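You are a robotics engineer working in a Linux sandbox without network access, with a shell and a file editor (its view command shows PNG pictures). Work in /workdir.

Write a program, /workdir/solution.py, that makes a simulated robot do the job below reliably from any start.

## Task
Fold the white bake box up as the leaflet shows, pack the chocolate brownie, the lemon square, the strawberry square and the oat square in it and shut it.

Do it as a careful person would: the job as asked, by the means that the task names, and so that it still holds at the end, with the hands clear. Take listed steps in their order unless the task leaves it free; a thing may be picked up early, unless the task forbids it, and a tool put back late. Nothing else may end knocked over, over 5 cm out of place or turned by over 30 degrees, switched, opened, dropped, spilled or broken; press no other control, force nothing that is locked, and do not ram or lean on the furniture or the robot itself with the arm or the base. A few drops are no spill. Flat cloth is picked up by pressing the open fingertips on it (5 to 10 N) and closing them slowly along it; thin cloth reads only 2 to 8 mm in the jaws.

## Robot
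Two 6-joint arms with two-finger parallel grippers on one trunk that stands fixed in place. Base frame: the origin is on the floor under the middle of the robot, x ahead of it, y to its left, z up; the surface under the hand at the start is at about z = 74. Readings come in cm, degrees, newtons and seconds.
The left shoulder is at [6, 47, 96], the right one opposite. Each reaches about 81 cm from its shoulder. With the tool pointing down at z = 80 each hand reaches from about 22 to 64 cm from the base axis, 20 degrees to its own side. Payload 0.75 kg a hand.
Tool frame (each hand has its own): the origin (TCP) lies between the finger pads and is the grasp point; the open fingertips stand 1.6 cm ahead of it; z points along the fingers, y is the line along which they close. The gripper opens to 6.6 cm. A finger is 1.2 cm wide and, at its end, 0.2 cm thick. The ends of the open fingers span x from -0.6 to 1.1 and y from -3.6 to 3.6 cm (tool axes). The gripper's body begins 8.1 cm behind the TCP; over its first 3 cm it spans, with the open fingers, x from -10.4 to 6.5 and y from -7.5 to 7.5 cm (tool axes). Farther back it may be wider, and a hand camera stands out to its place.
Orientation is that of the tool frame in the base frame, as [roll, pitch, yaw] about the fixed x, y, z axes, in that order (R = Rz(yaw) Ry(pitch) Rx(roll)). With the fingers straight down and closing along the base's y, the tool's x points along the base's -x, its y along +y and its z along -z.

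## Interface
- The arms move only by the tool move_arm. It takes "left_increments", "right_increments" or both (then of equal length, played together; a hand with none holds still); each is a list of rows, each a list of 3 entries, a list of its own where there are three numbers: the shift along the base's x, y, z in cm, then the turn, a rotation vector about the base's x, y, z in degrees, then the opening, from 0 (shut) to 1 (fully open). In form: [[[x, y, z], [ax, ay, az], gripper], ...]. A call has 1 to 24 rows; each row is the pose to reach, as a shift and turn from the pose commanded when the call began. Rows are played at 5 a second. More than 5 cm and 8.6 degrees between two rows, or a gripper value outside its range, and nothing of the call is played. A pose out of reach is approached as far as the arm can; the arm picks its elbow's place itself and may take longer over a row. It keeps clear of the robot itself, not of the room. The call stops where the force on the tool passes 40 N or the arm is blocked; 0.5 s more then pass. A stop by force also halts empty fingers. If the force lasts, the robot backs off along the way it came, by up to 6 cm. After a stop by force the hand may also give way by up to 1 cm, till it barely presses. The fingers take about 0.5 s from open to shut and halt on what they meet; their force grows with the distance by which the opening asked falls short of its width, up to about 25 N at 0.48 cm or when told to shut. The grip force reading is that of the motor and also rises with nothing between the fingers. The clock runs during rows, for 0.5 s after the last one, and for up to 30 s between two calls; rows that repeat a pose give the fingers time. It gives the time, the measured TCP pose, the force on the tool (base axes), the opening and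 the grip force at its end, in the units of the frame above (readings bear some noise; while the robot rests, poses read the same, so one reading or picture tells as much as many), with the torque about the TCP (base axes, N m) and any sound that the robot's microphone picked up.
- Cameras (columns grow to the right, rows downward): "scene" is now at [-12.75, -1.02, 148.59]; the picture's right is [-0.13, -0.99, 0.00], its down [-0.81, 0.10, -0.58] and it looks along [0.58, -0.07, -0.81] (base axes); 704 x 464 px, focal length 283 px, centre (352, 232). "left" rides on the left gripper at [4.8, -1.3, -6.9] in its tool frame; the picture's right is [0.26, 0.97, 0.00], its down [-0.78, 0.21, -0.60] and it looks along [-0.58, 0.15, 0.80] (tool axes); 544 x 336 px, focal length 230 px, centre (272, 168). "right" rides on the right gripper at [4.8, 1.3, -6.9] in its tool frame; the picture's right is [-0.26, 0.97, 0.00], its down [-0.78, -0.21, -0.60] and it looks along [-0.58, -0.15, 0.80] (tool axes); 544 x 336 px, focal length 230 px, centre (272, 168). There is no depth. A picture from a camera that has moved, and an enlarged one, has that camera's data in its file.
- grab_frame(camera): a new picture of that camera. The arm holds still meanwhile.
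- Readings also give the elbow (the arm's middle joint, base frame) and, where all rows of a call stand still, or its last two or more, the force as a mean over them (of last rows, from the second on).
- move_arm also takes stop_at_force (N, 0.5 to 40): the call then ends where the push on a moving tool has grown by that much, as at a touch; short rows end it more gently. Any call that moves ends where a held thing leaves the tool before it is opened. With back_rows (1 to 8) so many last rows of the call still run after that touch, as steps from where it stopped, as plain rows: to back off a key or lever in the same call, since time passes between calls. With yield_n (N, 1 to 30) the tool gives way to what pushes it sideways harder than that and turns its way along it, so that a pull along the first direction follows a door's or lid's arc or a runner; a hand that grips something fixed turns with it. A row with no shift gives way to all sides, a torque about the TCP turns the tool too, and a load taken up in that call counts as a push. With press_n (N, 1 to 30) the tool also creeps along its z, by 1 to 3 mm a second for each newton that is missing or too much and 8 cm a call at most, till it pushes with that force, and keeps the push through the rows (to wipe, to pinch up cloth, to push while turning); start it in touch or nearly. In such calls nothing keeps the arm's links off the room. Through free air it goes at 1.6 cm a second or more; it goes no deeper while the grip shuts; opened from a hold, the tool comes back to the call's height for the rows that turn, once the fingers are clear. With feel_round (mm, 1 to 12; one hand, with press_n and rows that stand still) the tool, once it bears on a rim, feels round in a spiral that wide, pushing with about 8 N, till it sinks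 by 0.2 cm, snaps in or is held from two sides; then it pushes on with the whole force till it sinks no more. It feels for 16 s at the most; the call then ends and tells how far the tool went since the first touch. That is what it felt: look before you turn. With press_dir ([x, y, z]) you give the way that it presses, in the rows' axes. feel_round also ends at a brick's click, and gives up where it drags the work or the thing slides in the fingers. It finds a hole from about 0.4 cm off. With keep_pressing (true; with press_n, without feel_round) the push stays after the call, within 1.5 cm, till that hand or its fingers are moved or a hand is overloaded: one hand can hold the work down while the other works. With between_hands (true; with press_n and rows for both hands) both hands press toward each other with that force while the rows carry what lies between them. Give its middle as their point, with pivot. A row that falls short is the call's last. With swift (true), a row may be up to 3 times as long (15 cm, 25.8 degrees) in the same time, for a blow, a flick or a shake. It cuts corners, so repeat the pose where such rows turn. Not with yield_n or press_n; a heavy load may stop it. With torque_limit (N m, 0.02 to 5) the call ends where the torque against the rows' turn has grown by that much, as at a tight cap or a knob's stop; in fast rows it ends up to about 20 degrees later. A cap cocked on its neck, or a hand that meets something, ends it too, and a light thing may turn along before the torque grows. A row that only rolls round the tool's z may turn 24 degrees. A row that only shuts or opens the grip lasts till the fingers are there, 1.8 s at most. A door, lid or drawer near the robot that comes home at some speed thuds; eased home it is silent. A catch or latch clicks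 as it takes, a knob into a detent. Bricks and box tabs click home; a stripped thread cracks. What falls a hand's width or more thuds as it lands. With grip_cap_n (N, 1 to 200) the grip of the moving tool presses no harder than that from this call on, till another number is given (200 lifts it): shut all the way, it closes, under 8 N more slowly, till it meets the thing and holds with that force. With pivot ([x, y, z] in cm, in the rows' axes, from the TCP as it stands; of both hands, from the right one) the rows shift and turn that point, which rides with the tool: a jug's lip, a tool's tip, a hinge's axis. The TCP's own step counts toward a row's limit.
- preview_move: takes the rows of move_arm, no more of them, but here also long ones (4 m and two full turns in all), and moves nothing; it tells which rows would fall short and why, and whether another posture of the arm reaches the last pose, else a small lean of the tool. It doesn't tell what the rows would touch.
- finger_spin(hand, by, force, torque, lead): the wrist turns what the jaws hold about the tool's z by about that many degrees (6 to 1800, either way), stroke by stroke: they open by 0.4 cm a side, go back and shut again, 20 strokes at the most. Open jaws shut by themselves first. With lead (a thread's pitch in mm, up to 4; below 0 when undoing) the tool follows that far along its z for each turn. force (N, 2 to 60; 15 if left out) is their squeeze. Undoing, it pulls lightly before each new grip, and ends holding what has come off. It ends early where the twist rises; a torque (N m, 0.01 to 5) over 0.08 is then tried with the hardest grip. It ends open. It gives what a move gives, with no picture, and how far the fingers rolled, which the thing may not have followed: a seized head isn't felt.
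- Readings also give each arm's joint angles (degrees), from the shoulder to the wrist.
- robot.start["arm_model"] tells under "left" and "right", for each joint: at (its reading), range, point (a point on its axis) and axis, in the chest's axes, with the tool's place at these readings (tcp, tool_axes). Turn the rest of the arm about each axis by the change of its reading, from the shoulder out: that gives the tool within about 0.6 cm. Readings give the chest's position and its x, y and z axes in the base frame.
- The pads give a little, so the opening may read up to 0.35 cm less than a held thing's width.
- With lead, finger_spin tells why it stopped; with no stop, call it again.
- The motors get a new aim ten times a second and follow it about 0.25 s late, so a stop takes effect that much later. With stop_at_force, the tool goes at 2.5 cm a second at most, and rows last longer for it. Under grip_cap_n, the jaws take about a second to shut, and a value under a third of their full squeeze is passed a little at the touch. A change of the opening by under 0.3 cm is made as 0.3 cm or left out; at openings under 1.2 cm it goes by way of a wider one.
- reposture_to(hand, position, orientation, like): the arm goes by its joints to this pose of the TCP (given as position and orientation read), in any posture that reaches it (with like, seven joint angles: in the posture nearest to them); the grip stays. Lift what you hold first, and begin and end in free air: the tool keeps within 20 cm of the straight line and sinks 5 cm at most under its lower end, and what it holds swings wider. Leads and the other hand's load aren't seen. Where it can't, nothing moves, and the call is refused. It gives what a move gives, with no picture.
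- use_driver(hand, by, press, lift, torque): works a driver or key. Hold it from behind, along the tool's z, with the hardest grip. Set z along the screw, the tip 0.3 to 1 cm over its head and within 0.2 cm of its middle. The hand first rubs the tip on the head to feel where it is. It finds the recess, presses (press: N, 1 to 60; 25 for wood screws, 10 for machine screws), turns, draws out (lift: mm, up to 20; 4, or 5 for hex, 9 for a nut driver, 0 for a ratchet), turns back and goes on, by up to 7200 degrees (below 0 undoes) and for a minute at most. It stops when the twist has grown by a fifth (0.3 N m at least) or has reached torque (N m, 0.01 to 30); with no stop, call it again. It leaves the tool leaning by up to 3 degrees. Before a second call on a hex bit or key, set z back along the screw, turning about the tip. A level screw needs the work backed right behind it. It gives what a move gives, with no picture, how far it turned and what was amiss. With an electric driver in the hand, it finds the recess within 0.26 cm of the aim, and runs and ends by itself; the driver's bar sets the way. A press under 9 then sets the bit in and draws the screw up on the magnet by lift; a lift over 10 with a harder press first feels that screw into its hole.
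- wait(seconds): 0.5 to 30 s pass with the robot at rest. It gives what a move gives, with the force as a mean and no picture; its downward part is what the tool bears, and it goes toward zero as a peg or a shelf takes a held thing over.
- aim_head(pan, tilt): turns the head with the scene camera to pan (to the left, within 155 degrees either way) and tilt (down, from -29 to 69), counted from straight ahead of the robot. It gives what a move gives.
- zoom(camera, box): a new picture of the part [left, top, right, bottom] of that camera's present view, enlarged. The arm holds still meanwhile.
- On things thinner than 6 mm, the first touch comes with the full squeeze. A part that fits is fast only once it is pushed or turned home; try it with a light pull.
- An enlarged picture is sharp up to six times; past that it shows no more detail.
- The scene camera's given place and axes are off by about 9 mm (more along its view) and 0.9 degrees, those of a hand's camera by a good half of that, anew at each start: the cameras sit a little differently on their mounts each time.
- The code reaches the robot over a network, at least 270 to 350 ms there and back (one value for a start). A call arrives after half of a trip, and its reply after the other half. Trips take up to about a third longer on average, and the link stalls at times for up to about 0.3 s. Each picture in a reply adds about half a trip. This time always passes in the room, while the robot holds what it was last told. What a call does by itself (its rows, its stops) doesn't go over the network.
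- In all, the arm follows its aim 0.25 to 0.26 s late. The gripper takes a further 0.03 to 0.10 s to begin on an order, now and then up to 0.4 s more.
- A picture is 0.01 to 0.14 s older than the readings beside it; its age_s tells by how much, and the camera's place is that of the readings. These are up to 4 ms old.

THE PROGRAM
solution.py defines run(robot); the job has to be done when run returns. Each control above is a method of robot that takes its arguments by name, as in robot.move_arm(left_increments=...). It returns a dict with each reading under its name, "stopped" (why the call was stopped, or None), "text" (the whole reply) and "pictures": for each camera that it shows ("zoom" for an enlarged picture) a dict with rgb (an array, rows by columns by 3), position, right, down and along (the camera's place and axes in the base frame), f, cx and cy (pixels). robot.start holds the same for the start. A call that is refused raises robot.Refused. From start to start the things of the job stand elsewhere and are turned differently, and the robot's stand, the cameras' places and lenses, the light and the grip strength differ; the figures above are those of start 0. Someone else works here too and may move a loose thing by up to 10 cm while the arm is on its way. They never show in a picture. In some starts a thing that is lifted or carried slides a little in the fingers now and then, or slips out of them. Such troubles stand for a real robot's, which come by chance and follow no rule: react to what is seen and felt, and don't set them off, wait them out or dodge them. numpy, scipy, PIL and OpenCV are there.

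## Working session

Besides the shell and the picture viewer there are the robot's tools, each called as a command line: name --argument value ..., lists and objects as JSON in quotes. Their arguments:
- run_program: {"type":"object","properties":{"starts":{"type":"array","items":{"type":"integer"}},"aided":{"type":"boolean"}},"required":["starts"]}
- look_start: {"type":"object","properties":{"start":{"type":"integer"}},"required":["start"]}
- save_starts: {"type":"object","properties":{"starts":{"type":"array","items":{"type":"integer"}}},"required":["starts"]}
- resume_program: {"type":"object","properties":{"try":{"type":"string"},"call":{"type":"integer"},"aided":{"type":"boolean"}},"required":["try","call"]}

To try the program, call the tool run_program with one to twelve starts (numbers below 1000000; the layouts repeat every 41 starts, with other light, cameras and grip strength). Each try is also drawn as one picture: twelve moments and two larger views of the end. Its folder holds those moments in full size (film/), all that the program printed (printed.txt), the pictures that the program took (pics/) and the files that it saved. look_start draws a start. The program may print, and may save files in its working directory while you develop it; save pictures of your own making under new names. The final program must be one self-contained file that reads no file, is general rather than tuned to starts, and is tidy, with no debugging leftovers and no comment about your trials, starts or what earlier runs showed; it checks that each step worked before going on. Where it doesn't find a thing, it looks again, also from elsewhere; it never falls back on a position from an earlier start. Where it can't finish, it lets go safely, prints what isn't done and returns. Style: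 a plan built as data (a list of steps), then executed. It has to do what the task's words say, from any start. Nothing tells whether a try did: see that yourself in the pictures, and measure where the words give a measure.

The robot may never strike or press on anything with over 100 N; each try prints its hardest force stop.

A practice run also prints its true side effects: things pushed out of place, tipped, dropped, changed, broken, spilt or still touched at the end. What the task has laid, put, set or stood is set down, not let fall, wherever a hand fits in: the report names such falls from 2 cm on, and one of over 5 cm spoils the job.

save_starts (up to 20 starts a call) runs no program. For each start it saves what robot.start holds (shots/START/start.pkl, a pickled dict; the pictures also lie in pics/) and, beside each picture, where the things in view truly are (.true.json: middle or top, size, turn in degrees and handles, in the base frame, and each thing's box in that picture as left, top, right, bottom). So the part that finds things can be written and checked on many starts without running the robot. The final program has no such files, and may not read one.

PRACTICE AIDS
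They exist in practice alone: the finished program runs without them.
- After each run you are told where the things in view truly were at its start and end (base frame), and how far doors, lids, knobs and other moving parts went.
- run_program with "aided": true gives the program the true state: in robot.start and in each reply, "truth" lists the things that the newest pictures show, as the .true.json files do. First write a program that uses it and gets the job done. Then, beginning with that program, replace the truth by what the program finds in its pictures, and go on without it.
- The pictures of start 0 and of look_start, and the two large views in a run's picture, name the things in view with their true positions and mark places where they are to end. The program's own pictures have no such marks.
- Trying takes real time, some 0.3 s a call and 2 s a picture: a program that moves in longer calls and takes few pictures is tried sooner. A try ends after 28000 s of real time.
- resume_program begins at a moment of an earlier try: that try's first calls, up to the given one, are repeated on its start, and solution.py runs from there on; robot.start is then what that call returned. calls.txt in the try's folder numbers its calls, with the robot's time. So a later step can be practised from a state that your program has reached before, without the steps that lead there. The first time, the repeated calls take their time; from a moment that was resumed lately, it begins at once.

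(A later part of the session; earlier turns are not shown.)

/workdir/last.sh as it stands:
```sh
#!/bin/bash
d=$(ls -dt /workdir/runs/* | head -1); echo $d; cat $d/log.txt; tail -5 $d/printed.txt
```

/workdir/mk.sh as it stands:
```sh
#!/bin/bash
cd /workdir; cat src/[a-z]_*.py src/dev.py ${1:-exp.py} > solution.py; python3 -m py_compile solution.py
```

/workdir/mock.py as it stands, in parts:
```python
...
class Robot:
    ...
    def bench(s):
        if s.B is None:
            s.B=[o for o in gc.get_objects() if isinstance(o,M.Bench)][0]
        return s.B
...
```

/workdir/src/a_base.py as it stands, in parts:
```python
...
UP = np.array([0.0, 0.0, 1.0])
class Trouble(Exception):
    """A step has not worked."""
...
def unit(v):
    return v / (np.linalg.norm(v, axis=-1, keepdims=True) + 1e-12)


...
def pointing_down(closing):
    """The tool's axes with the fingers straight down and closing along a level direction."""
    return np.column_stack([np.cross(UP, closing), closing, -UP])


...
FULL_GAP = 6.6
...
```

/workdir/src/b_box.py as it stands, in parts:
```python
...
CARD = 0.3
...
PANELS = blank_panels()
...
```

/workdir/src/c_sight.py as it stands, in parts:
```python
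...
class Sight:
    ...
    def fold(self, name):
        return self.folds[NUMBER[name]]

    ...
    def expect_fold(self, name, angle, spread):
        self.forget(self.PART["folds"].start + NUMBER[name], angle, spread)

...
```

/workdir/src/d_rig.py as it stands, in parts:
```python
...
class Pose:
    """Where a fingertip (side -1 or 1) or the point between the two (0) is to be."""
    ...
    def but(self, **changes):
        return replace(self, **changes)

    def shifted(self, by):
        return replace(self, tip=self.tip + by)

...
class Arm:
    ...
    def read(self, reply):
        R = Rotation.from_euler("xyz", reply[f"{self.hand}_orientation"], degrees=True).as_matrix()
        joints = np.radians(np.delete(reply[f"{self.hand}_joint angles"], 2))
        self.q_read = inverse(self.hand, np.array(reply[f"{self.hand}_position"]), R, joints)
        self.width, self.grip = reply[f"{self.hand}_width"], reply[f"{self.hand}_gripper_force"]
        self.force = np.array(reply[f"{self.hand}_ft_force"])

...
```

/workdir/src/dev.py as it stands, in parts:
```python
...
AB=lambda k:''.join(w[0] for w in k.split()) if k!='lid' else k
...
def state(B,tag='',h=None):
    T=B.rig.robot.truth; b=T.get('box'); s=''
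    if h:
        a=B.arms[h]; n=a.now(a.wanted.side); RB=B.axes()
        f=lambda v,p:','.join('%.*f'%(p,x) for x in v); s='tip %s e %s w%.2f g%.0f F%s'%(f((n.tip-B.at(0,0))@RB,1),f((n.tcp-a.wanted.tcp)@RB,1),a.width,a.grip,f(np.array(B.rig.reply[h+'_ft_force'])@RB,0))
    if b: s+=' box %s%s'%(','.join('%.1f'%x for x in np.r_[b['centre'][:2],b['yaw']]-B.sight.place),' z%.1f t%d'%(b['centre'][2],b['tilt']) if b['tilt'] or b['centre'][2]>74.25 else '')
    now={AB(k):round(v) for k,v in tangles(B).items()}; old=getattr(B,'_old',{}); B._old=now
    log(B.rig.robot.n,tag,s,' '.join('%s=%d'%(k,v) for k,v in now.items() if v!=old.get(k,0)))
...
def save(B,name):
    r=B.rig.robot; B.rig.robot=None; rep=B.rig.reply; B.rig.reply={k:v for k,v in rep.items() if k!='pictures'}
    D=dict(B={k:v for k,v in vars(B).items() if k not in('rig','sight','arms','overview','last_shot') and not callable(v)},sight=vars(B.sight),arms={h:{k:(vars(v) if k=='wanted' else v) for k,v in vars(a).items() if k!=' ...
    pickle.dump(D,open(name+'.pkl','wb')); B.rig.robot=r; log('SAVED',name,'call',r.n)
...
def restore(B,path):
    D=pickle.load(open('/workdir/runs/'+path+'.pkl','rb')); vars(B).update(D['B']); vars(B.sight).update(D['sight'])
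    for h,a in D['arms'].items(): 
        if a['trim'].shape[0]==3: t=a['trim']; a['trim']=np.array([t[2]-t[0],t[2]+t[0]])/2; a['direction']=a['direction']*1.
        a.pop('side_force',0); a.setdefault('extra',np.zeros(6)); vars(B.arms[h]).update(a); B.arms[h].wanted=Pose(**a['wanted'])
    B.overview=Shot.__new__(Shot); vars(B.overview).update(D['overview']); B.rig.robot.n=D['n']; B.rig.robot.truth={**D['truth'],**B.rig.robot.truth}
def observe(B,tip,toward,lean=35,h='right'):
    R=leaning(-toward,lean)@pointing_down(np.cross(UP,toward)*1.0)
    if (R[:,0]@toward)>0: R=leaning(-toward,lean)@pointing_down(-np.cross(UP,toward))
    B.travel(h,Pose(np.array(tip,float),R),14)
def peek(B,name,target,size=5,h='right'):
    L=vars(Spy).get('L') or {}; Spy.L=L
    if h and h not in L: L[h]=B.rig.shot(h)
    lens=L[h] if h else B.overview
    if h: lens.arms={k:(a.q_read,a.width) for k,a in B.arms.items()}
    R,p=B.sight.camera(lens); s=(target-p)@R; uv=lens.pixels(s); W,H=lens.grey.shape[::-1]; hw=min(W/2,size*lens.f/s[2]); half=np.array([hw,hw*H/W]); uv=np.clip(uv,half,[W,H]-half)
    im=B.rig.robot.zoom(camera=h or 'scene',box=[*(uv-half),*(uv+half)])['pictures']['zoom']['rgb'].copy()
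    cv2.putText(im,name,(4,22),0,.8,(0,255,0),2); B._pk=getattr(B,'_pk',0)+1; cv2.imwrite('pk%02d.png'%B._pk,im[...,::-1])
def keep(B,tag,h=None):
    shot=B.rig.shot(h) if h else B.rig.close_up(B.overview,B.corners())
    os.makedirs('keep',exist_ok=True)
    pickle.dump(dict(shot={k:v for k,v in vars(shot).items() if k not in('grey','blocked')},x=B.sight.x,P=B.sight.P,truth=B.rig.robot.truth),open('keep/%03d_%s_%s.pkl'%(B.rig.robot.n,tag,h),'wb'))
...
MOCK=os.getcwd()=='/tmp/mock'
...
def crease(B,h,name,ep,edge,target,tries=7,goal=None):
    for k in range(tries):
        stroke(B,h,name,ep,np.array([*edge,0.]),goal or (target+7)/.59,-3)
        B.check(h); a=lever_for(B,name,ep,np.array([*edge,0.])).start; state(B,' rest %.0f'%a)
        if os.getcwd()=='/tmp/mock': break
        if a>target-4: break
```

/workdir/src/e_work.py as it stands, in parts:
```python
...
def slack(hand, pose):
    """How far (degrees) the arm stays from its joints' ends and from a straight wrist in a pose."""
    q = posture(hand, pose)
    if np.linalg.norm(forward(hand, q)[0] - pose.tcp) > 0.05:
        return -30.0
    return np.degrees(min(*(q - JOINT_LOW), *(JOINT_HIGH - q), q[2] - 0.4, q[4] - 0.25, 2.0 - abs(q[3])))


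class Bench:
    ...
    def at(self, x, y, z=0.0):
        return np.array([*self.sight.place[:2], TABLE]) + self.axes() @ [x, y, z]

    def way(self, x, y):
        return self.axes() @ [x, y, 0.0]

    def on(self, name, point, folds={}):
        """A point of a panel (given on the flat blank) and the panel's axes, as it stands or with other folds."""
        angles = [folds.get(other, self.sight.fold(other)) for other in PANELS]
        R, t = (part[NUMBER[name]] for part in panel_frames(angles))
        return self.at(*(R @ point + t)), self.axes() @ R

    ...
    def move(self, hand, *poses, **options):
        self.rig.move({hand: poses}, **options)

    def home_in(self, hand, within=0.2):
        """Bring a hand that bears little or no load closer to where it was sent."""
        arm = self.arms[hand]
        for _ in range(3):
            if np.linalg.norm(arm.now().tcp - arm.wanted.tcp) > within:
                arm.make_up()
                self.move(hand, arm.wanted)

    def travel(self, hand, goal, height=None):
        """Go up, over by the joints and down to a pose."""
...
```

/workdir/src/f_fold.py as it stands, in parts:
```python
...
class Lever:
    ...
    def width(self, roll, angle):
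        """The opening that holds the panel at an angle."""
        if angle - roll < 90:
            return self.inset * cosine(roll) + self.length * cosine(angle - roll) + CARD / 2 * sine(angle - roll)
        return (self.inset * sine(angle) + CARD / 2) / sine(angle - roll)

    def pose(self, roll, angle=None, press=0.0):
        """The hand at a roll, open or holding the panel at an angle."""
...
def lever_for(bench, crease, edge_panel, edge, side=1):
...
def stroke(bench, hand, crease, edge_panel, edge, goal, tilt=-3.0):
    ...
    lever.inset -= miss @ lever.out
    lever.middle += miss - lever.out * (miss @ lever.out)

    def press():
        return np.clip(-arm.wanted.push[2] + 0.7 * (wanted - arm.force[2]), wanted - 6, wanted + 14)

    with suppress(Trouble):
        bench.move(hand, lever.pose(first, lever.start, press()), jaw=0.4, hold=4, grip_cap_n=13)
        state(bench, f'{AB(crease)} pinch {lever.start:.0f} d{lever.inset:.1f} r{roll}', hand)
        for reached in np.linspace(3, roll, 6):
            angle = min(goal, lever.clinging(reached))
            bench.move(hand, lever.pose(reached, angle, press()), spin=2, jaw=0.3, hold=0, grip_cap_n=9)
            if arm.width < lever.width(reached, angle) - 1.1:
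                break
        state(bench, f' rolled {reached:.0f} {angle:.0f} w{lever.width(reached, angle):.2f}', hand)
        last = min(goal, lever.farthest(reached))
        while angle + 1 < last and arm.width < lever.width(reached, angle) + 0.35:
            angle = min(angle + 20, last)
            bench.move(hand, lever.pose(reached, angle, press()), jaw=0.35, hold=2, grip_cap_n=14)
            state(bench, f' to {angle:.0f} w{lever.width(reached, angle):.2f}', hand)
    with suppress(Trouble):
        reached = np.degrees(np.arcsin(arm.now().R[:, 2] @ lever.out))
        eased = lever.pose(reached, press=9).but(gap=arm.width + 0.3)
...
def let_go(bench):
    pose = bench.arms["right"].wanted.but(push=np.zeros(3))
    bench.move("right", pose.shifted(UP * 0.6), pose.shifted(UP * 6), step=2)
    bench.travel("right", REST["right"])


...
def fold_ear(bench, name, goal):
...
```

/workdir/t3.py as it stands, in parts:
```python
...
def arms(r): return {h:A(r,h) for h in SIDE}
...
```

resume_program --try "055_start4" --call 233 --aided true

```text
start 4: the program ran to its end; ended at 805 s after 133 calls; force stops 0; side effects: none; picture: runs/056_start4/film.png
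truly, at the start (base frame, cm): white bake box middle [34.0, 7.1, 74.1], turned -34.0 degrees; chocolate brownie middle [54.0, -15.1, 76.2], turned -172.0 degrees; white bake box inside top [34.1, 7.2, 74.3], turned -34.0 degrees; lemon square middle [55.6, -23.2, 76.2], turned -179.0 degrees; strawberry square middle [55.6, -31.4, 76.2], turned -173.0 degrees; oat square middle [57.1, -39.5, 76.2], turned -177.0 degrees; slate board middle [55.6, -27.3, 74.6], turned -175.0 degrees; white bake box front wall middle [27.7, -2.1, 74.1], turned to -0.0 degrees (shut 90.0, open 0.0); white bake box wall top middle [26.1, -4.4, 74.1], turned to -0.0 degrees (shut 90.0, open 0.0); white bake box left side middle [25.3, 13.1, 74.1], turned to 0.0 degrees (shut 90.0, open 0.0); white bake box right front ear middle [36.4, -8.2, 74.1], turned to -0.0 degrees (shut 90.0, open 0.0); white bake box inner wall middle [24.6, -6.7, 74.1], turned to 0.0 degrees (shut 90.0, open 0.0); white bake box right side middle [42.8, 1.1, 74.1], turned to 0.0 degrees (shut 90.0, open 0.0); white bake box back wall middle [40.3, 16.2, 74.1], turned to -0.0 degrees (shut 90.0, open 0.0); white bake box left back ear middle [31.6, 22.2, 74.1], turned to 0.0 degrees (shut 90.0, open 0.0); white bake box right back ear middle [49.0, 10.2, 74.1], turned to 0.0 degrees (shut 90.0, open 0.0)
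truly, at the end (base frame, cm): white bake box middle [38.3, 34.1, 74.2], turned 3.0 degrees; chocolate brownie middle [54.0, -15.1, 76.2], turned -172.0 degrees; white bake box inside top [38.3, 34.3, 74.3], turned 3.0 degrees; lemon square middle [55.6, -23.2, 76.2], turned -179.0 degrees; oat square middle [57.1, -39.5, 76.2], turned -177.0 degrees; white bake box right front ear middle [44.8, 25.7, 77.3], turned to 81.5 degrees (shut 90.0, open 0.0); white bake box wall top middle [39.1, 20.2, 74.2], turned to 4.2 degrees (shut 90.0, open 0.0); white bake box front wall middle [38.9, 23.0, 74.2], turned to -1.0 degrees (shut 90.0, open 0.0); white bake box inner wall middle [39.2, 17.5, 74.7], turned to 9.8 degrees (shut 90.0, open 0.0); white bake box left front ear middle [33.1, 25.0, 77.1], turned to 82.0 degrees (shut 90.0, open 0.0); white bake box right side middle [47.0, 34.6, 76.6], turned to 75.2 degrees (shut 90.0, open 0.0); white bake box left side middle [29.7, 33.6, 76.6], turned to 80.8 degrees (shut 90.0, open 0.0); white bake box right back ear middle [43.9, 42.7, 77.2], turned to 91.5 degrees (shut 90.0, open 0.0); white bake box left back ear middle [32.0, 42.0, 77.0], turned to 91.8 degrees (shut 90.0, open 0.0); white bake box back wall middle [37.6, 45.2, 74.2], turned to 0.0 degrees (shut 90.0, open 0.0); box leaflet middle [69.8, 28.5, 87.3], turned -92.0 degrees
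truly, parts that move: white bake box front wall turns from 90 (shut) to 0 (open) degrees: -0 at the start, -3.3 to 0.8 on the way, -1 at the end; white bake box wall top turns from 90 (shut) to 0 (open) degrees: -0 at the start, -0.2 to 20 on the way, 4.2 at the end; white bake box left side turns from 90 (shut) to 0 (open) degrees: 0 at the start, 0 to 148.4 on the way, 80.8 at the end; white bake box right front ear turns from 90 (shut) to 0 (open) degrees: -0 at the start, -8.9 to 154.6 on the way, 81.5 at the end; white bake box inner wall turns from 90 (shut) to 0 (open) degrees: 0 at the start, 0 to 52.7 on the way, 9.8 at the end; white bake box right side turns from 90 (shut) to 0 (open) degrees: 0 at the start, 0 to 141.3 on the way, 75.2 at the end; white bake box back wall turns from 90 (shut) to 0 (open) degrees: -0 at the start, -2.3 to 0.3 on the way, 0 at the end; white bake box left back ear turns from 90 (shut) to 0 (open) degrees: 0 at the start, -25.2 to 172 on the way, 91.8 at the end
```

```bash
cd /workdir; ./last.sh | cut -c1-130 | grep -v "look failed" | head -60
```

```text
/workdir/runs/056_start4
239 wt pinch -0 d0.5 r42 tip 0.1,-13.3,0.3 e 0.0,-0.2,-0.0 w5.80 g11 F-2,3,24 box 0.5,0.0,0.3 
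245  rolled 42 45 w5.71 tip 0.1,-13.3,0.4 e -0.0,-0.1,-0.2 w5.28 g7 F3,-9,19 box 0.5,0.1,0.3 wt=20 iw=31
248  rest 15  box 0.3,0.2,-0.1 wt=6 iw=11 lbe=92
253 wt pinch 15 d1.0 r42 tip 0.0,-12.6,0.3 e 0.0,0.0,-0.0 w6.08 g13 F1,-2,24 box 0.5,0.1,-0.1 iw=12
259  rolled 42 65 w5.74 tip 0.0,-12.9,0.4 e -0.1,-0.1,-0.4 w4.84 g7 F2,-8,19 box 0.4,0.4,-0.1 wt=15 iw=53
262  rest 24  box 0.4,0.1,0.2 fw=-1 wt=5 iw=24 lfe=82
267 wt pinch 24 d1.3 r42 tip 0.1,-12.3,0.3 e 0.0,0.4,-0.0 w5.08 g6 F-4,6,26 box 0.5,0.1,0.1 fw=0 wt=11 iw=34
268  rolled 3 27 w6.16 tip 0.1,-12.3,0.3 e 0.0,0.5,-0.1 w5.00 g4 F0,3,21 box 0.5,0.1,0.1 wt=12 iw=36
271  rest 29  box 0.4,0.2,0.2 wt=8 iw=25
276 wt pinch 29 d1.5 r42 tip 0.1,-12.2,0.3 e 0.0,0.4,-0.0 w5.08 g7 F-3,5,24 box 0.5,0.1,0.1 wt=12 iw=36
277  rolled 3 33 w6.16 tip 0.1,-12.2,0.3 e 0.0,0.4,-0.1 w5.00 g4 F-0,3,19 box 0.5,0.1,0.1 wt=13 iw=38
280  rest 29  box 0.4,0.2,0.1 wt=8 iw=25
285 wt pinch 29 d1.5 r42 tip 0.0,-12.1,0.3 e 0.1,0.4,-0.0 w5.20 g7 F-2,5,23 box 0.5,0.1,0.2 wt=11 iw=35
286  rolled 3 33 w6.18 tip 0.0,-12.1,0.3 e 0.1,0.5,-0.1 w5.00 g4 F-1,4,20 box 0.5,0.1,0.2 wt=14 iw=38
289  rest 29  box 0.4,0.2,0.1 wt=8 iw=25
294 wt pinch 29 d1.4 r42 tip 0.1,-12.2,0.3 e 0.0,0.4,-0.0 w5.08 g7 F-2,5,24 box 0.4,0.1,0.1 wt=11 iw=36
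295  rolled 3 33 w6.11 tip 0.0,-12.2,0.3 e 0.0,0.5,-0.1 w5.00 g4 F0,2,20 box 0.4,0.1,0.1 wt=13 iw=38
298  rest 29  box 0.4,0.1,0.1 wt=8 iw=25
303 wt pinch 29 d1.5 r42 tip 0.0,-12.2,0.3 e 0.0,0.5,-0.0 w5.04 g7 F-2,6,24 box 0.5,-0.0,0.1 wt=12 iw=36
304  rolled 3 33 w6.12 tip 0.0,-12.2,0.3 e 0.0,0.5,-0.1 w4.96 g4 F0,1,21 box 0.5,-0.0,0.1 wt=14 iw=38
307  rest 29  box 0.4,0.2,-0.0 wt=8 iw=25
SAVED inner call 307
312 fw pinch 1 d0.4 r42 tip -0.0,-9.6,0.5 e -0.1,-0.7,0.2 w4.80 g3 F-1,-3,15 box 0.5,0.5,0.0 fw=-2 wt=0 iw=2
313  rolled 3 4 w5.96 tip -0.0,-9.6,0.3 e -0.1,-0.6,0.0 w4.60 g0 F5,-9,17 box 0.5,0.5,0.0 fw=0 wt=4 iw=12
316  rest -1  box 0.4,-0.1,0.5 fw=-1
321 fw pinch -1 d0.3 r42 tip 0.0,-9.9,0.4 e -0.1,-0.8,0.2 w4.56 g3 F1,-5,23 box 0.3,0.3,0.5 fw=-2 wt=1 iw=1
322  rolled 3 3 w5.93 tip -0.0,-9.7,0.3 e -0.1,-0.7,-0.0 w4.56 g0 F6,-9,16 box 0.3,0.5,0.5 fw=0 wt=4 iw=10
325  rest -0  box 0.4,-0.1,0.4 fw=-1
330 fw pinch -0 d0.4 r42 tip 0.1,-9.6,0.4 e -0.1,-0.7,0.2 w4.72 g2 F-1,-4,19 box 0.3,0.4,0.3 z74.3 t0 fw=-2 wt=1 iw=2
331  rolled 3 3 w6.00 tip 0.1,-9.6,0.3 e -0.1,-0.6,-0.0 w4.56 g0 F4,-9,19 box 0.3,0.4,0.3 fw=0 wt=4 iw=10
334  rest -0  box 0.4,-0.0,0.2 
339 fw pinch -0 d0.3 r42 tip 0.1,-9.8,0.4 e -0.1,-0.8,0.2 w4.68 g3 F-1,-2,18 box 0.3,0.3,0.1 fw=-2 wt=1 iw=1
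340  rolled 3 3 w5.94 tip 0.1,-9.8,0.3 e -0.1,-0.7,-0.0 w4.48 g0 F4,-9,18 box 0.3,0.3,0.1 fw=0 wt=4 iw=10
343  rest -1  box 0.4,-0.0,-0.0 fw=-1
348 fw pinch -1 d0.4 r42 tip -0.0,-9.6,0.4 e -0.1,-0.7,0.2 w4.72 g2 F-1,-5,14 box 0.3,0.3,1.0 z74.3 t0 fw=-2 wt=1 iw=1
349  rolled 3 3 w5.96 tip -0.0,-9.6,0.3 e -0.1,-0.6,-0.0 w4.56 g0 F5,-8,18 box 0.3,0.4,1.0 fw=0 wt=4 iw=10
352  rest -0  box 0.4,-0.0,0.3 fw=-1
357 fw pinch -0 d0.4 r42 tip -0.1,-9.7,0.4 e -0.1,-0.7,0.2 w4.64 g2 F1,-4,21 box 0.4,0.3,0.3 fw=-2 wt=1 iw=1
358  rolled 3 3 w5.97 tip -0.0,-9.6,0.3 e -0.1,-0.6,-0.0 w4.64 g0 F4,-9,17 box 0.4,0.4,0.3 fw=0 wt=4 iw=10
361  rest -1  box 0.4,0.0,-0.1 fw=-1
SAVED front call 366
```

```bash
cd /workdir; python3 - <<'E'
s=open('src/f_fold.py').read()
s=s.replace("            if arm.width < lever.width(reached, angle) - 1.1:","            if lever.start < 12 and arm.width < lever.width(reached, angle) - 1.1:")
s=s.replace("        state(bench, f'{AB(crease)} pinch {lever.start:.0f} d{lever.inset:.1f} r{roll}', hand)\n","")
s=s.replace("f' rolled {reached:.0f} {angle:.0f} w","f'{AB(crease)} {lever.start:.0f} r{reached:.0f} {angle:.0f} w")
open('src/f_fold.py','w').write(s)
s=open('src/dev.py').read()
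s=s.replace("        if a>target-4: break\n","        if a>target-4: break\n    else: raise Trouble('crease '+name)\n")
open('src/dev.py','w').write(s)
E
cat > roll.py <<'E'
def inner_point(B,fw,wt,total,r):
    p,R=B.on('inner wall',np.array([0,-14.25-r,-CARD/2]),{'front wall':fw,'wall top':wt,'inner wall':total-fw-wt})
    return p
def roll(B):
    h='left'; arm=B.arms[h]
    inward=B.way(0,1)
    side=max((-1,1),key=lambda s:slack(h,Pose(B.at(0,-7,3),pointing_down(s*inward),side=s))); R=pointing_down(side*inward)
    fw,wt=B.sight.fold('front wall'),B.sight.fold('wall top'); tot=fw+wt+B.sight.fold('inner wall')
    def P(fw,wt,tot,sl=0.,r=3.8,gap=FULL_GAP): return Pose(inner_point(B,fw,wt,tot,r)+inward*(sl-0.2*(tot<180)),R,gap,side)
    def pk(t): state(B,t,h); peek(B,t,B.at(4,-8,3),7)
    B.travel(h,P(fw,wt,tot).shifted(UP*3)); B.check(h)
    B.move(h,P(fw,wt,tot).shifted(UP*.5),hold=2); B.home_in(h); state(B,'start',h)
    B.move(h,P(fw,wt,tot),P(60,8,150,.2),step=.5); state(B,'150',h)
    B.move(h,P(73,9,172,.5),step=.5); state(B,'172',h)
    B.move(h,P(86,10,192,.8),step=.5); pk('192')
    B.move(h,P(90,12,212,1.),step=.5); pk('212')
    wall=B.at(0,-8.8+1)
    def Q(wt,tot,r=3.8,extra=0.):
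        p=P(90,wt,tot,1.,r); return p.but(gap=(p.tip-wall)@inward+extra)
    B.move(h,Q(12,215),jaw=.5,grip_cap_n=15,hold=2); state(B,'backed',h)
    B.move(h,Q(15,228),Q(20,240),jaw=.3,step=.5,hold=2); pk('240')
    B.move(h,Q(30,255),jaw=.3,step=.5,hold=2); state(B,'255',h)
    last=Q(55,270).but(gap=0,width=1.0)
    B.move(h,last,hold=4); pk('squeezed')
    B.move(h,last.shifted(-UP*.5).but(push=-15*UP),hold=3); pk('pressed')
    B.move(h,last.but(gap=2.2,width=None,side=0,tip=last.tip-inward*.5),hold=2); state(B,'open',h)
    B.move(h,arm.wanted.shifted(UP*7)); pk('free')
    save(B,'rolled')
E
cat roll.py > exp.py; cat >> exp.py <<'E'
def main(B):
    restore(B,'055_start4/ears'); h='left'
    crease(B,h,'wall top','inner wall',(0,-18.9),76,7,154)
    save(B,'inner')
    crease(B,h,'front wall','wall top',(0,-14.25),48,6,97)
    observe(B,B.at(12,-20,7),unit(B.way(-.75,.65)),30)
    keep(B,'front')
    save(B,'front')
    if MOCK: [B.sight.expect_fold(n,a,.1) for n,a in (('front wall',48),('inner wall',78))]
    roll(B)
E
./mk.sh; python3 mock.py 4 2>&1 | tail -1
```

```text
mock ok; limit rows 102 [(258, 'right', array([ 41.,  72.,  12.,  31.,  96., -96.]))] [258, 260, 261, 262, 263, 264, 265, 268, 270, 271, 273, 274]
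```

resume_program --try "055_start4" --call 233 --aided true

```text
start 4: the program ran to its end; ended at 778 s after 117 calls; force stops 0; side effects: none; picture: runs/057_start4/film.png
truly, at the start (base frame, cm): white bake box middle [34.0, 7.1, 74.1], turned -34.0 degrees; chocolate brownie middle [54.0, -15.1, 76.2], turned -172.0 degrees; white bake box inside top [34.1, 7.2, 74.3], turned -34.0 degrees; lemon square middle [55.6, -23.2, 76.2], turned -179.0 degrees; strawberry square middle [55.6, -31.4, 76.2], turned -173.0 degrees; oat square middle [57.1, -39.5, 76.2], turned -177.0 degrees; slate board middle [55.6, -27.3, 74.6], turned -175.0 degrees; white bake box front wall middle [27.7, -2.1, 74.1], turned to -0.0 degrees (shut 90.0, open 0.0); white bake box wall top middle [26.1, -4.4, 74.1], turned to -0.0 degrees (shut 90.0, open 0.0); white bake box left side middle [25.3, 13.1, 74.1], turned to 0.0 degrees (shut 90.0, open 0.0); white bake box right front ear middle [36.4, -8.2, 74.1], turned to -0.0 degrees (shut 90.0, open 0.0); white bake box inner wall middle [24.6, -6.7, 74.1], turned to 0.0 degrees (shut 90.0, open 0.0); white bake box right side middle [42.8, 1.1, 74.1], turned to 0.0 degrees (shut 90.0, open 0.0); white bake box back wall middle [40.3, 16.2, 74.1], turned to -0.0 degrees (shut 90.0, open 0.0); white bake box left back ear middle [31.6, 22.2, 74.1], turned to 0.0 degrees (shut 90.0, open 0.0); white bake box right back ear middle [49.0, 10.2, 74.1], turned to 0.0 degrees (shut 90.0, open 0.0)
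truly, at the end (base frame, cm): white bake box middle [38.4, 35.6, 74.2], turned 3.0 degrees; chocolate brownie middle [54.0, -15.1, 76.2], turned -172.0 degrees; white bake box inside top [38.4, 35.7, 74.3], turned 3.0 degrees; lemon square middle [55.6, -23.2, 76.2], turned -179.0 degrees; strawberry square middle [55.6, -31.4, 76.2], turned -173.0 degrees; oat square middle [57.1, -39.5, 76.2], turned -177.0 degrees; white bake box right front ear middle [44.8, 27.1, 77.3], turned to 81.5 degrees (shut 90.0, open 0.0); white bake box front wall middle [38.9, 24.5, 74.2], turned to -0.6 degrees (shut 90.0, open 0.0); white bake box wall top middle [39.0, 21.7, 74.2], turned to 2.0 degrees (shut 90.0, open 0.0); white bake box inner wall middle [39.2, 19.1, 75.1], turned to 21.8 degrees (shut 90.0, open 0.0); white bake box left front ear middle [33.1, 26.6, 77.1], turned to 82.0 degrees (shut 90.0, open 0.0); white bake box right side middle [47.2, 36.0, 76.6], turned to 75.2 degrees (shut 90.0, open 0.0); white bake box left side middle [29.9, 35.2, 76.6], turned to 80.8 degrees (shut 90.0, open 0.0); white bake box right back ear middle [44.1, 44.1, 77.2], turned to 91.4 degrees (shut 90.0, open 0.0); white bake box left back ear middle [32.2, 43.5, 77.0], turned to 91.7 degrees (shut 90.0, open 0.0); white bake box back wall middle [37.9, 46.7, 74.2], turned to 0.1 degrees (shut 90.0, open 0.0)
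truly, parts that move: white bake box front wall turns from 90 (shut) to 0 (open) degrees: -0 at the start, -2.8 to -0 on the way, -0.6 at the end; white bake box wall top turns from 90 (shut) to 0 (open) degrees: -0 at the start, -1.3 to 15.8 on the way, 2 at the end; white bake box left side turns from 90 (shut) to 0 (open) degrees: 0 at the start, 0 to 80.8 on the way, 80.8 at the end; white bake box right front ear turns from 90 (shut) to 0 (open) degrees: -0 at the start, -0 to 82.4 on the way, 81.5 at the end; white bake box inner wall turns from 90 (shut) to 0 (open) degrees: 0 at the start, 0 to 142.5 on the way, 21.8 at the end; white bake box right side turns from 90 (shut) to 0 (open) degrees: 0 at the start, 0 to 75.2 on the way, 75.2 at the end; white bake box back wall turns from 90 (shut) to 0 (open) degrees: -0 at the start, -0 to 0.2 on the way, 0.1 at the end; white bake box left back ear turns from 90 (shut) to 0 (open) degrees: 0 at the start, 0 to 92.6 on the way, 91.7 at the end
```

```bash
cd /workdir; ./last.sh | cut -c1-130 | grep -v "look failed" | head -60
```

```text
/workdir/runs/057_start4
244 wt -0 r42 47 w5.87 tip 0.1,-13.2,0.4 e -0.0,-0.2,-0.2 w5.36 g7 F2,-8,20 box 0.5,0.1,-0.7 wt=16 iw=36 lbe=92
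247  rest 14  box 0.3,0.1,-0.2 wt=2 iw=13
258 wt 14 r42 63 w5.73 tip 0.1,-13.0,0.4 e -0.0,-0.1,-0.3 w4.80 g7 F1,-8,21 box 0.5,0.4,0.0 wt=11 iw=56
261  rest 22  box 0.4,0.2,0.1 fw=-1 wt=2 iw=26 lfe=82
272 wt 22 r42 75 w5.47 tip 0.1,-12.3,0.4 e 0.0,0.3,-0.6 w4.00 g0 F2,-4,24 box 0.4,0.1,0.1 fw=0 wt=14 iw=81
275  rest 41  box 0.3,0.1,0.1 wt=5 iw=42
286 wt 41 r42 98 w4.65 tip 0.0,-11.4,0.4 e -0.0,-0.1,-0.1 w4.48 g0 F2,-7,20 box 0.4,0.0,0.1 wt=13 iw=86
287  to 118 w3.03 tip -0.1,-11.5,0.4 e -0.1,-0.1,-0.1 w2.80 g0 F2,-6,20 box 0.4,0.1,0.1 wt=12 iw=107
288  to 138 w1.63 tip -0.1,-11.6,0.4 e -0.1,-0.2,-0.1 w1.48 g0 F1,-9,21 box 0.4,0.1,0.1 wt=10 iw=137
289  to 145 w1.44 tip -0.2,-11.6,0.4 e -0.2,-0.2,-0.1 w1.28 g0 F1,-8,20 box 0.4,0.3,0.1 wt=7 iw=142
292  rest 75  box 0.4,0.1,0.1 wt=5 iw=79
SAVED inner call 292
299 fw 0 r3 3 w6.14 tip -0.0,-9.3,0.3 e -0.1,-0.5,-0.0 w4.76 g0 F7,-9,16 box 0.3,4.4,1.0 wt=1 iw=3
302  rest 0  box 0.4,0.1,0.4 wt=2 iw=25
308 fw 0 r3 3 w5.88 tip 0.1,-9.7,0.3 e -0.1,-0.6,-0.1 w4.40 g0 F4,-8,17 box 0.4,0.8,0.0 wt=1 iw=18
311  rest -1  box 0.4,-0.0,0.3 fw=-1 wt=2 iw=23
317 fw -1 r3 2 w5.94 tip 0.1,-9.6,0.3 e -0.1,-0.6,-0.1 w4.60 g0 F5,-7,18 box 0.3,0.4,0.2 fw=0 iw=22
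320  rest -1  box 0.4,-0.0,0.1 fw=-1
329 fw -1 r3 3 w5.89 tip 0.0,-9.7,0.3 e -0.1,-0.7,-0.0 w4.56 g0 F4,-8,17 box 0.3,0.3,1.0 fw=0
332  rest -1  box 0.4,-0.0,0.4 fw=-1
338 fw -1 r3 3 w5.96 tip -0.0,-9.5,0.3 e -0.1,-0.6,-0.0 w4.68 g0 F4,-8,16 box 0.3,0.4,0.3 fw=0
341  rest -0  box 0.4,-0.0,0.0 fw=-1 rbe=91
347 fw -1 r3 3 w5.96 tip 0.1,-9.7,0.3 e -0.1,-0.6,-0.0 w4.48 g0 F5,-9,16 box 0.2,0.4,1.0 fw=0
350  rest -1  box 0.4,0.0,0.5 fw=-1
Traceback (most recent call last): | File "solution.py", line 1169, in run | File "solution.py", line 1237, in main | File "soluti
350 crash  box 0.4,0.0,0.5 
```

```bash
cd /workdir
sed -i 's/r=3.8,gap=FULL_GAP/r=3.0,gap=FULL_GAP/; s/def Q(wt,tot,r=3.8/def Q(wt,tot,r=3.0/; s/P(60,8,150,.2)/P(60,8,168,.3)/; s/P(73,9,172,.5)/P(73,9,186,.6)/; s/P(86,10,192,.8)/P(86,10,202,.9)/; s/P(90,12,212,1.)/P(90,12,215,1.)/' roll.py
cat roll.py > exp.py; cat >> exp.py <<'E'
EARS=['left back ear','right back ear','left front ear','right front ear']
def main(B):
    restore(B,'055_start4/held'); h='left'
    for n in EARS:
        for k in range(4):
            fold_ear(B,n,174 if 'back' in n else 128); B.check(h); state(B,'rest '+n)
            if MOCK: B.sight.expect_fold(n,55+35*k,.1)
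            if B.sight.fold(n)>(86 if 'back' in n else 58): break
    let_go(B); B.check(h); save(B,'ears')
    crease(B,h,'wall top','inner wall',(0,-18.9),87,7,170)
    save(B,'inner')
    crease(B,h,'front wall','wall top',(0,-14.25),48,6,97)
    observe(B,B.at(12,-22,7),unit(B.way(-.7,.7)),35)
    keep(B,'front')
    save(B,'front')
    if MOCK: [B.sight.expect_fold(n,a,.1) for n,a in (('front wall',48),('inner wall',88))]
    roll(B)
E
sed -i "/state(bench, f' ear'/d; /state(bench, f' sweep'/d" src/f_fold.py
./mk.sh; python3 mock.py 4 2>&1 | tail -1
```

```text
mock ok; limit rows 100 [(241, 'right', array([ 38.,  71.,  12.,  36.,  97., -93.]))] [241, 243, 244, 245, 246, 247, 248, 251, 253, 254, 256, 257]
```

resume_program --try "055_start4" --call 173 --aided true

```text
start 4: the program ran to its end; ended at 821 s after 199 calls; force stops 0; side effects: bake box front is still touched; bake box inner is still touched; picture: runs/058_start4/film.png
truly, at the start (base frame, cm): white bake box middle [34.0, 7.1, 74.1], turned -34.0 degrees; chocolate brownie middle [54.0, -15.1, 76.2], turned -172.0 degrees; white bake box inside top [34.1, 7.2, 74.3], turned -34.0 degrees; lemon square middle [55.6, -23.2, 76.2], turned -179.0 degrees; strawberry square middle [55.6, -31.4, 76.2], turned -173.0 degrees; oat square middle [57.1, -39.5, 76.2], turned -177.0 degrees; slate board middle [55.6, -27.3, 74.6], turned -175.0 degrees; white bake box front wall middle [27.7, -2.1, 74.1], turned to -0.0 degrees (shut 90.0, open 0.0); white bake box wall top middle [26.1, -4.4, 74.1], turned to -0.0 degrees (shut 90.0, open 0.0); white bake box left side middle [25.3, 13.1, 74.1], turned to 0.0 degrees (shut 90.0, open 0.0); white bake box right front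 ear middle [36.4, -8.2, 74.1], turned to -0.0 degrees (shut 90.0, open 0.0); white bake box inner wall middle [24.6, -6.7, 74.1], turned to 0.0 degrees (shut 90.0, open 0.0); white bake box right side middle [42.8, 1.1, 74.1], turned to 0.0 degrees (shut 90.0, open 0.0); white bake box back wall middle [40.3, 16.2, 74.1], turned to -0.0 degrees (shut 90.0, open 0.0); white bake box left back ear middle [31.6, 22.2, 74.1], turned to 0.0 degrees (shut 90.0, open 0.0); white bake box right back ear middle [49.0, 10.2, 74.1], turned to 0.0 degrees (shut 90.0, open 0.0)
truly, at the end (base frame, cm): white bake box middle [38.4, 30.6, 79.9], turned 1.0 degrees; chocolate brownie middle [54.0, -15.1, 76.2], turned -172.0 degrees; white bake box inside top [38.4, 30.8, 80.0], turned 1.0 degrees; lemon square middle [55.6, -23.2, 76.2], turned -179.0 degrees; white bake box inner wall middle [38.4, 24.1, 84.7], turned to 133.6 degrees (shut 90.0, open 0.0); white bake box wall top middle [38.4, 23.2, 86.7], turned to 17.3 degrees (shut 90.0, open 0.0); white bake box front wall middle [38.4, 22.6, 84.0], turned to 89.8 degrees (shut 90.0, open 0.0); white bake box right side middle [46.5, 31.1, 82.3], turned to 89.7 degrees (shut 90.0, open 0.0); white bake box left side middle [30.2, 31.0, 82.3], turned to 90.0 degrees (shut 90.0, open 0.0); white bake box right back ear middle [43.7, 39.2, 80.7], turned to 91.2 degrees (shut 90.0, open 0.0); white bake box left back ear middle [32.9, 39.1, 80.7], turned to 91.2 degrees (shut 90.0, open 0.0); white bake box back wall middle [38.3, 41.5, 77.7], turned to 1.0 degrees (shut 90.0, open 0.0); white bake box lid middle [38.2, 52.0, 76.0], turned to 1.3 degrees (shut 90.0, open 0.0); box leaflet middle [69.8, 28.5, 87.3], turned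 -92.0 degrees; white bake box right lid wing middle [47.8, 52.4, 76.0], turned to 0.1 degrees (shut 90.0, open 0.0); white bake box left lid wing middle [28.6, 52.2, 76.0], turned to 0.1 degrees (shut 90.0, open 0.0)
truly, parts that move: white bake box front wall turns from 90 (shut) to 0 (open) degrees: -0 at the start, -2.1 to 94.1 on the way, 89.8 at the end; white bake box wall top turns from 90 (shut) to 0 (open) degrees: -0 at the start, -0.2 to 27.2 on the way, 17.3 at the end; white bake box left side turns from 90 (shut) to 0 (open) degrees: 0 at the start, 0 to 148.4 on the way, 90 at the end; white bake box right front ear turns from 90 (shut) to 0 (open) degrees: -0 at the start, -8.9 to 124.3 on the way, 89.6 at the end; white bake box inner wall turns from 90 (shut) to 0 (open) degrees: 0 at the start, 0 to 154.3 on the way, 133.6 at the end; white bake box right side turns from 90 (shut) to 0 (open) degrees: 0 at the start, 0 to 141.3 on the way, 89.7 at the end; white bake box back wall turns from 90 (shut) to 0 (open) degrees: -0 at the start, -1.4 to 1 on the way, 1 at the end; white bake box left back ear turns from 90 (shut) to 0 (open) degrees: 0 at the start, -25.2 to 171.3 on the way, 91.2 at the end
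```

```bash
cd /workdir; ./last.sh | cut -c1-140 | grep -v "look failed" | grep -v "  to " | head -60
```

```text
/workdir/runs/058_start4
179 rest left back ear  box 0.5,0.2,0.4 lbe=37
185 rest left back ear  box 0.5,0.1,0.3 ls=79 lbe=92
191 rest right back ear  box 0.4,0.1,0.2 rs=91 rbe=41
197 rest right back ear  box 0.4,0.1,0.2 rs=76 rbe=92
203 rest left front ear  box 0.5,-0.0,0.2 ls=86 lfe=45
209 rest left front ear  box 0.6,0.2,-0.1 ls=84 lfe=65
215 rest right front ear  box 0.5,0.2,0.0 rfe=44 rs=82
221 rest right front ear  box 0.4,0.1,0.4 rfe=65 rs=78
SAVED ears call 225
239 wt -0 r42 46 w5.78 tip 0.1,-13.4,0.4 e -0.0,-0.2,-0.3 w5.16 g7 F3,-9,20 box 0.5,0.2,0.0 wt=16 iw=34
242  rest 14  box 0.5,0.2,0.0 wt=3 iw=12
253 wt 14 r42 62 w5.72 tip 0.0,-13.0,0.4 e 0.0,-0.1,-0.4 w4.76 g6 F2,-5,20 box 0.4,0.5,-1.0 wt=12 iw=54 lfe=64
256  rest 21  box 0.3,0.1,0.4 fw=-1 wt=2 rfe=64 iw=24
267 wt 22 r42 74 w5.47 tip 0.0,-12.4,0.4 e -0.0,0.3,-0.5 w4.12 g0 F1,-2,21 box 0.6,0.2,0.0 fw=0 wt=16 iw=76
270  rest 37  box 0.4,0.1,0.3 wt=5 iw=39
281 wt 37 r42 98 w4.45 tip 0.0,-11.9,0.4 e -0.0,-0.2,-0.1 w4.24 g0 F3,-9,18 box 0.4,-0.1,0.3 wt=13 iw=86
287  rest 76  box 0.5,0.2,0.0 wt=6 rfe=65 iw=78 lfe=65
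298 wt 75 r42 98 w6.27 tip -0.0,-8.9,0.3 e -0.1,0.0,-0.2 w6.04 g0 F3,-5,19 box 0.4,0.0,0.1 wt=7 iw=100
305  rest 88  box 0.4,0.0,0.0 wt=7 ls=80 rfe=65 iw=90 rs=72 lfe=65
SAVED inner call 305
317 fw 1 r42 46 w5.89 tip 0.1,-8.5,0.4 e -0.1,-0.1,-0.2 w5.40 g7 F-0,-7,25 box 0.5,0.4,-1.0 fw=42 wt=10 ls=74 rfe=73 iw=95 lfe=70
320  rest 16  box 0.4,0.0,0.4 fw=16 wt=7 rfe=65 iw=90 lfe=64
331 fw 17 r42 66 w5.89 tip -0.2,-8.1,0.4 e -0.1,-0.1,-0.4 w4.84 g7 F1,-8,20 box 0.4,0.7,-0.6 fw=62 ls=72 rfe=81 iw=87 rs=71 lbe=91 rbe=91 lf
334  rest 31  box 0.5,0.1,-0.1 fw=30 rfe=65 lfe=64
345 fw 31 r42 85 w5.21 tip 0.0,-7.5,0.4 e -0.0,0.2,-0.6 w3.80 g0 F1,-4,18 box 0.5,0.0,-0.1 fw=94 wt=6 ls=76 rfe=106 iw=72 rs=75 lfe=106
348  rest 48  box 0.4,0.0,-0.1 fw=47 rfe=74 iw=74 lfe=74
SAVED front call 351
354 start tip 0.1,-11.0,7.3 e 0.1,0.0,0.1 w6.60 g0 F2,-0,2 box 0.4,0.1,-0.0 
355 150 tip 0.2,-8.6,6.1 e 0.2,-0.2,0.4 w6.60 g0 F3,-3,-1 box 0.5,1.2,1.0 wt=7 iw=98
356 172 tip 0.3,-7.0,6.2 e 0.2,-0.4,0.8 w6.56 g0 F2,-4,3 box 0.5,1.7,-0.0 fw=55 rfe=86 lfe=84
357 192 tip 0.2,-5.7,6.0 e 0.2,-0.5,1.3 w6.60 g0 F-1,-3,9 box 0.5,1.7,-0.0 fw=68 ls=77 rfe=104 rs=76 lfe=102
360 212 tip 0.3,-5.3,5.8 e 0.3,-0.3,1.7 w6.60 g1 F-9,5,31 box 0.5,1.7,1.0 fw=72 ls=79 rfe=110 rs=78 lfe=108
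362 backed tip 0.3,-5.2,4.6 e 0.3,-0.3,0.5 w3.04 g1 F2,-3,-1 box 0.6,1.8,1.0 fw=78 wt=9 ls=89 rfe=89 iw=114 rs=89 lfe=89
363 240 tip 0.5,-5.6,4.5 e 0.5,-0.1,1.3 w2.60 g15 F-8,8,24 box 0.7,1.6,1.0 fw=81 wt=7 ls=90 iw=119 rs=90
365 255 tip 0.6,-5.7,4.4 e 0.6,0.1,1.6 w2.52 g12 F-8,11,28 box 0.8,1.4,1.0 fw=82 wt=6 iw=122
366 squeezed tip 0.8,-6.0,4.2 e 0.8,0.2,1.7 w2.40 g13 F-8,11,27 box 1.0,1.0,1.0 fw=85 wt=5 iw=127
368 pressed tip 0.5,-6.7,2.7 e 0.5,-0.1,0.8 w1.56 g13 F2,1,15 box 0.9,0.6,1.0 fw=91 wt=26 rfe=90 iw=134 lfe=90
370 open tip 0.2,-7.4,2.6 e 0.2,0.0,0.1 w2.20 g2 F1,-0,-2 box 0.7,0.4,1.0 z74.3 t1 fw=90 wt=18 iw=135
371 free tip 0.1,-7.4,9.6 e 0.1,0.1,0.2 w2.20 g2 F-0,1,-2 box 0.7,-0.1,-0.0 z79.8 t11 wt=17 iw=134 bw=1
SAVED rolled call 372
```

```bash
cd /workdir
cat >> src/f_fold.py <<'E'


def square_up(bench, name):
    """Pinch a side wall upright, with the inner finger standing on the floor."""
    levers = [replace(lever_for(bench, name, name, PANELS[name].crease * 1.59, side), inset=3.5) for side in (-1, 1)]
    lever = max(levers, key=lambda option: slack("left", option.pose(0)))
    stand = lever.pose(0, press=12)
    bench.travel("left", lever.pose(0).shifted(UP * 7))
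    bench.move("left", lever.pose(0).shifted(UP * 0.5), stand, step=1.5)
    bench.move("left", stand.but(gap=lever.inset - 0.2), jaw=0.5, hold=3, grip_cap_n=8)
    state(bench, ' square', 'left')
    bench.move("left", stand, lever.pose(0).shifted(UP * 0.8), lever.pose(0).shifted(UP * 7), jaw=0.6)
E
cat > roll.py <<'E'
def inner_point(B,fw,wt,total,r):
    p,R=B.on('inner wall',np.array([0,-14.25-r,-CARD/2]),{'front wall':fw,'wall top':wt,'inner wall':total-fw-wt})
    return p
def roll(B):
    h='left'; arm=B.arms[h]
    inward=B.way(0,1)
    side=max((-1,1),key=lambda s:slack(h,Pose(B.at(0,-7,3),pointing_down(s*inward),side=s))); R=pointing_down(side*inward)
    fw,wt=B.sight.fold('front wall'),B.sight.fold('wall top'); tot=fw+wt+B.sight.fold('inner wall')
    def P(fw,wt,tot,sl=0.,extra=None,f=4,r=3.9):
        tip=inner_point(B,fw,wt,tot,r)+inward*(sl-0.2*(tot<180))
        return Pose(tip,R,FULL_GAP if extra is None else (tip-B.at(0,-8.8+sl))@inward+extra,side,push=f*(.5*inward-UP))
    def pk(t): state(B,t,h); peek(B,t,B.at(4,-5,3),7)
    B.travel(h,P(fw,wt,tot,f=0).shifted(UP*3)); B.check(h)
    B.move(h,P(fw,wt,tot,f=0).shifted(UP*.5),hold=2); B.home_in(h); state(B,'start',h)
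    B.move(h,P(fw,wt,tot,f=1),P(52,7,150,.7),step=.5); state(B,'150',h)
    B.move(h,P(64,8,168,1.2),step=.5); state(B,'168',h)
    B.move(h,P(78,9,186,1.7),step=.5); state(B,'186',h)
    B.move(h,P(88,10,200,2.4),step=.5); pk('200')
    B.move(h,P(90,10,220,3.4,.8),step=.5,jaw=.5,grip_cap_n=25); state(B,'220',h)
    B.move(h,P(90,15,240,4.6,0),step=.5,jaw=.3); pk('240')
    B.move(h,P(90,30,255,5.4,-.1),jaw=.3,step=.5,hold=2); state(B,'255',h)
    last=P(90,55,270,6,0,f=0).but(gap=0,width=1.0)
    B.move(h,last,hold=4); pk('squeezed')
    B.move(h,last.shifted(-UP*.5).but(push=-15*UP),hold=3); pk('pressed')
    B.move(h,last.shifted(-UP*.5).but(push=-28*UP),hold=3); pk('pressed')
    B.move(h,last.but(gap=1.6,width=None,side=0,tip=last.tip-inward*.5),hold=2); state(B,'open',h)
    save(B,'rolled')
E
cat roll.py > exp.py; cat >> exp.py <<'E'
def main(B):
    restore(B,'058_start4/front'); h='left'
    for n in ('left side','right side'):
        square_up(B,n); B.check(h); state(B,n)
    save(B,'squared')
    roll(B)
E
./mk.sh; python3 mock.py 4 2>&1 | tail -1
```

```text
mock ok; limit rows 180 [(351, 'right', array([ 42.,  75.,  12.,  36.,  91., -92.]))] [351, 352, 353, 354, 355, 356, 357, 358, 359, 360, 361, 362]
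```

resume_program --try "058_start4" --call 351 --aided true

```text
start 4: the program ran to its end; ended at 852 s after 30 calls; force stops 0; side effects: bake box inner is still touched; picture: runs/059_start4/film.png
truly, at the start (base frame, cm): white bake box middle [34.0, 7.1, 74.1], turned -34.0 degrees; chocolate brownie middle [54.0, -15.1, 76.2], turned -172.0 degrees; white bake box inside top [34.1, 7.2, 74.3], turned -34.0 degrees; lemon square middle [55.6, -23.2, 76.2], turned -179.0 degrees; strawberry square middle [55.6, -31.4, 76.2], turned -173.0 degrees; oat square middle [57.1, -39.5, 76.2], turned -177.0 degrees; slate board middle [55.6, -27.3, 74.6], turned -175.0 degrees; white bake box front wall middle [27.7, -2.1, 74.1], turned to -0.0 degrees (shut 90.0, open 0.0); white bake box wall top middle [26.1, -4.4, 74.1], turned to -0.0 degrees (shut 90.0, open 0.0); white bake box left side middle [25.3, 13.1, 74.1], turned to 0.0 degrees (shut 90.0, open 0.0); white bake box right front ear middle [36.4, -8.2, 74.1], turned to -0.0 degrees (shut 90.0, open 0.0); white bake box inner wall middle [24.6, -6.7, 74.1], turned to 0.0 degrees (shut 90.0, open 0.0); white bake box right side middle [42.8, 1.1, 74.1], turned to 0.0 degrees (shut 90.0, open 0.0); white bake box back wall middle [40.3, 16.2, 74.1], turned to -0.0 degrees (shut 90.0, open 0.0); white bake box left back ear middle [31.6, 22.2, 74.1], turned to 0.0 degrees (shut 90.0, open 0.0); white bake box right back ear middle [49.0, 10.2, 74.1], turned to 0.0 degrees (shut 90.0, open 0.0)
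truly, at the end (base frame, cm): white bake box middle [37.9, 42.4, 74.2], turned 1.0 degrees; chocolate brownie middle [54.0, -15.1, 76.2], turned -172.0 degrees; white bake box inside top [37.9, 42.6, 74.3], turned 1.0 degrees; lemon square middle [55.6, -23.2, 76.2], turned -179.0 degrees; white bake box inner wall middle [38.2, 29.0, 77.9], turned to 80.0 degrees (shut 90.0, open 0.0); white bake box wall top middle [38.3, 28.7, 75.4], turned to 11.5 degrees (shut 90.0, open 0.0); white bake box front wall middle [38.2, 31.4, 74.7], turned to 13.3 degrees (shut 90.0, open 0.0); white bake box left front ear middle [32.4, 32.9, 76.9], turned to 67.8 degrees (shut 90.0, open 0.0); white bake box right side middle [46.6, 42.6, 76.6], turned to 79.2 degrees (shut 90.0, open 0.0); white bake box left side middle [29.5, 42.3, 76.6], turned to 83.3 degrees (shut 90.0, open 0.0); white bake box right back ear middle [43.7, 50.8, 77.1], turned to 91.1 degrees (shut 90.0, open 0.0); white bake box left back ear middle [32.1, 50.6, 76.9], turned to 91.1 degrees (shut 90.0, open 0.0); white bake box back wall middle [37.7, 53.6, 74.2], turned to -0.1 degrees (shut 90.0, open 0.0); box leaflet middle [69.8, 28.5, 87.3], turned -92.0 degrees; slate board middle [55.6, -27.3, 74.6], turned -175.0 degrees; white bake box lid middle [37.5, 64.2, 74.1], turned to 0.1 degrees (shut 90.0, open 0.0)
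truly, parts that move: white bake box front wall turns from 90 (shut) to 0 (open) degrees: -0 at the start, -2.1 to 94.1 on the way, 13.3 at the end; white bake box wall top turns from 90 (shut) to 0 (open) degrees: -0 at the start, -0.1 to 23.3 on the way, 11.5 at the end; white bake box left side turns from 90 (shut) to 0 (open) degrees: 0 at the start, 0 to 92.4 on the way, 83.3 at the end; white bake box right front ear turns from 90 (shut) to 0 (open) degrees: -0 at the start, -0.8 to 124.3 on the way, 65.2 at the end; white bake box inner wall turns from 90 (shut) to 0 (open) degrees: 0 at the start, 0 to 154.3 on the way, 80 at the end; white bake box right side turns from 90 (shut) to 0 (open) degrees: 0 at the start, 0 to 91.9 on the way, 79.2 at the end; white bake box back wall turns from 90 (shut) to 0 (open) degrees: -0 at the start, -1.4 to 0.5 on the way, -0.1 at the end; white bake box left back ear turns from 90 (shut) to 0 (open) degrees: 0 at the start, -12.4 to 171.3 on the way, 91.1 at the end
```

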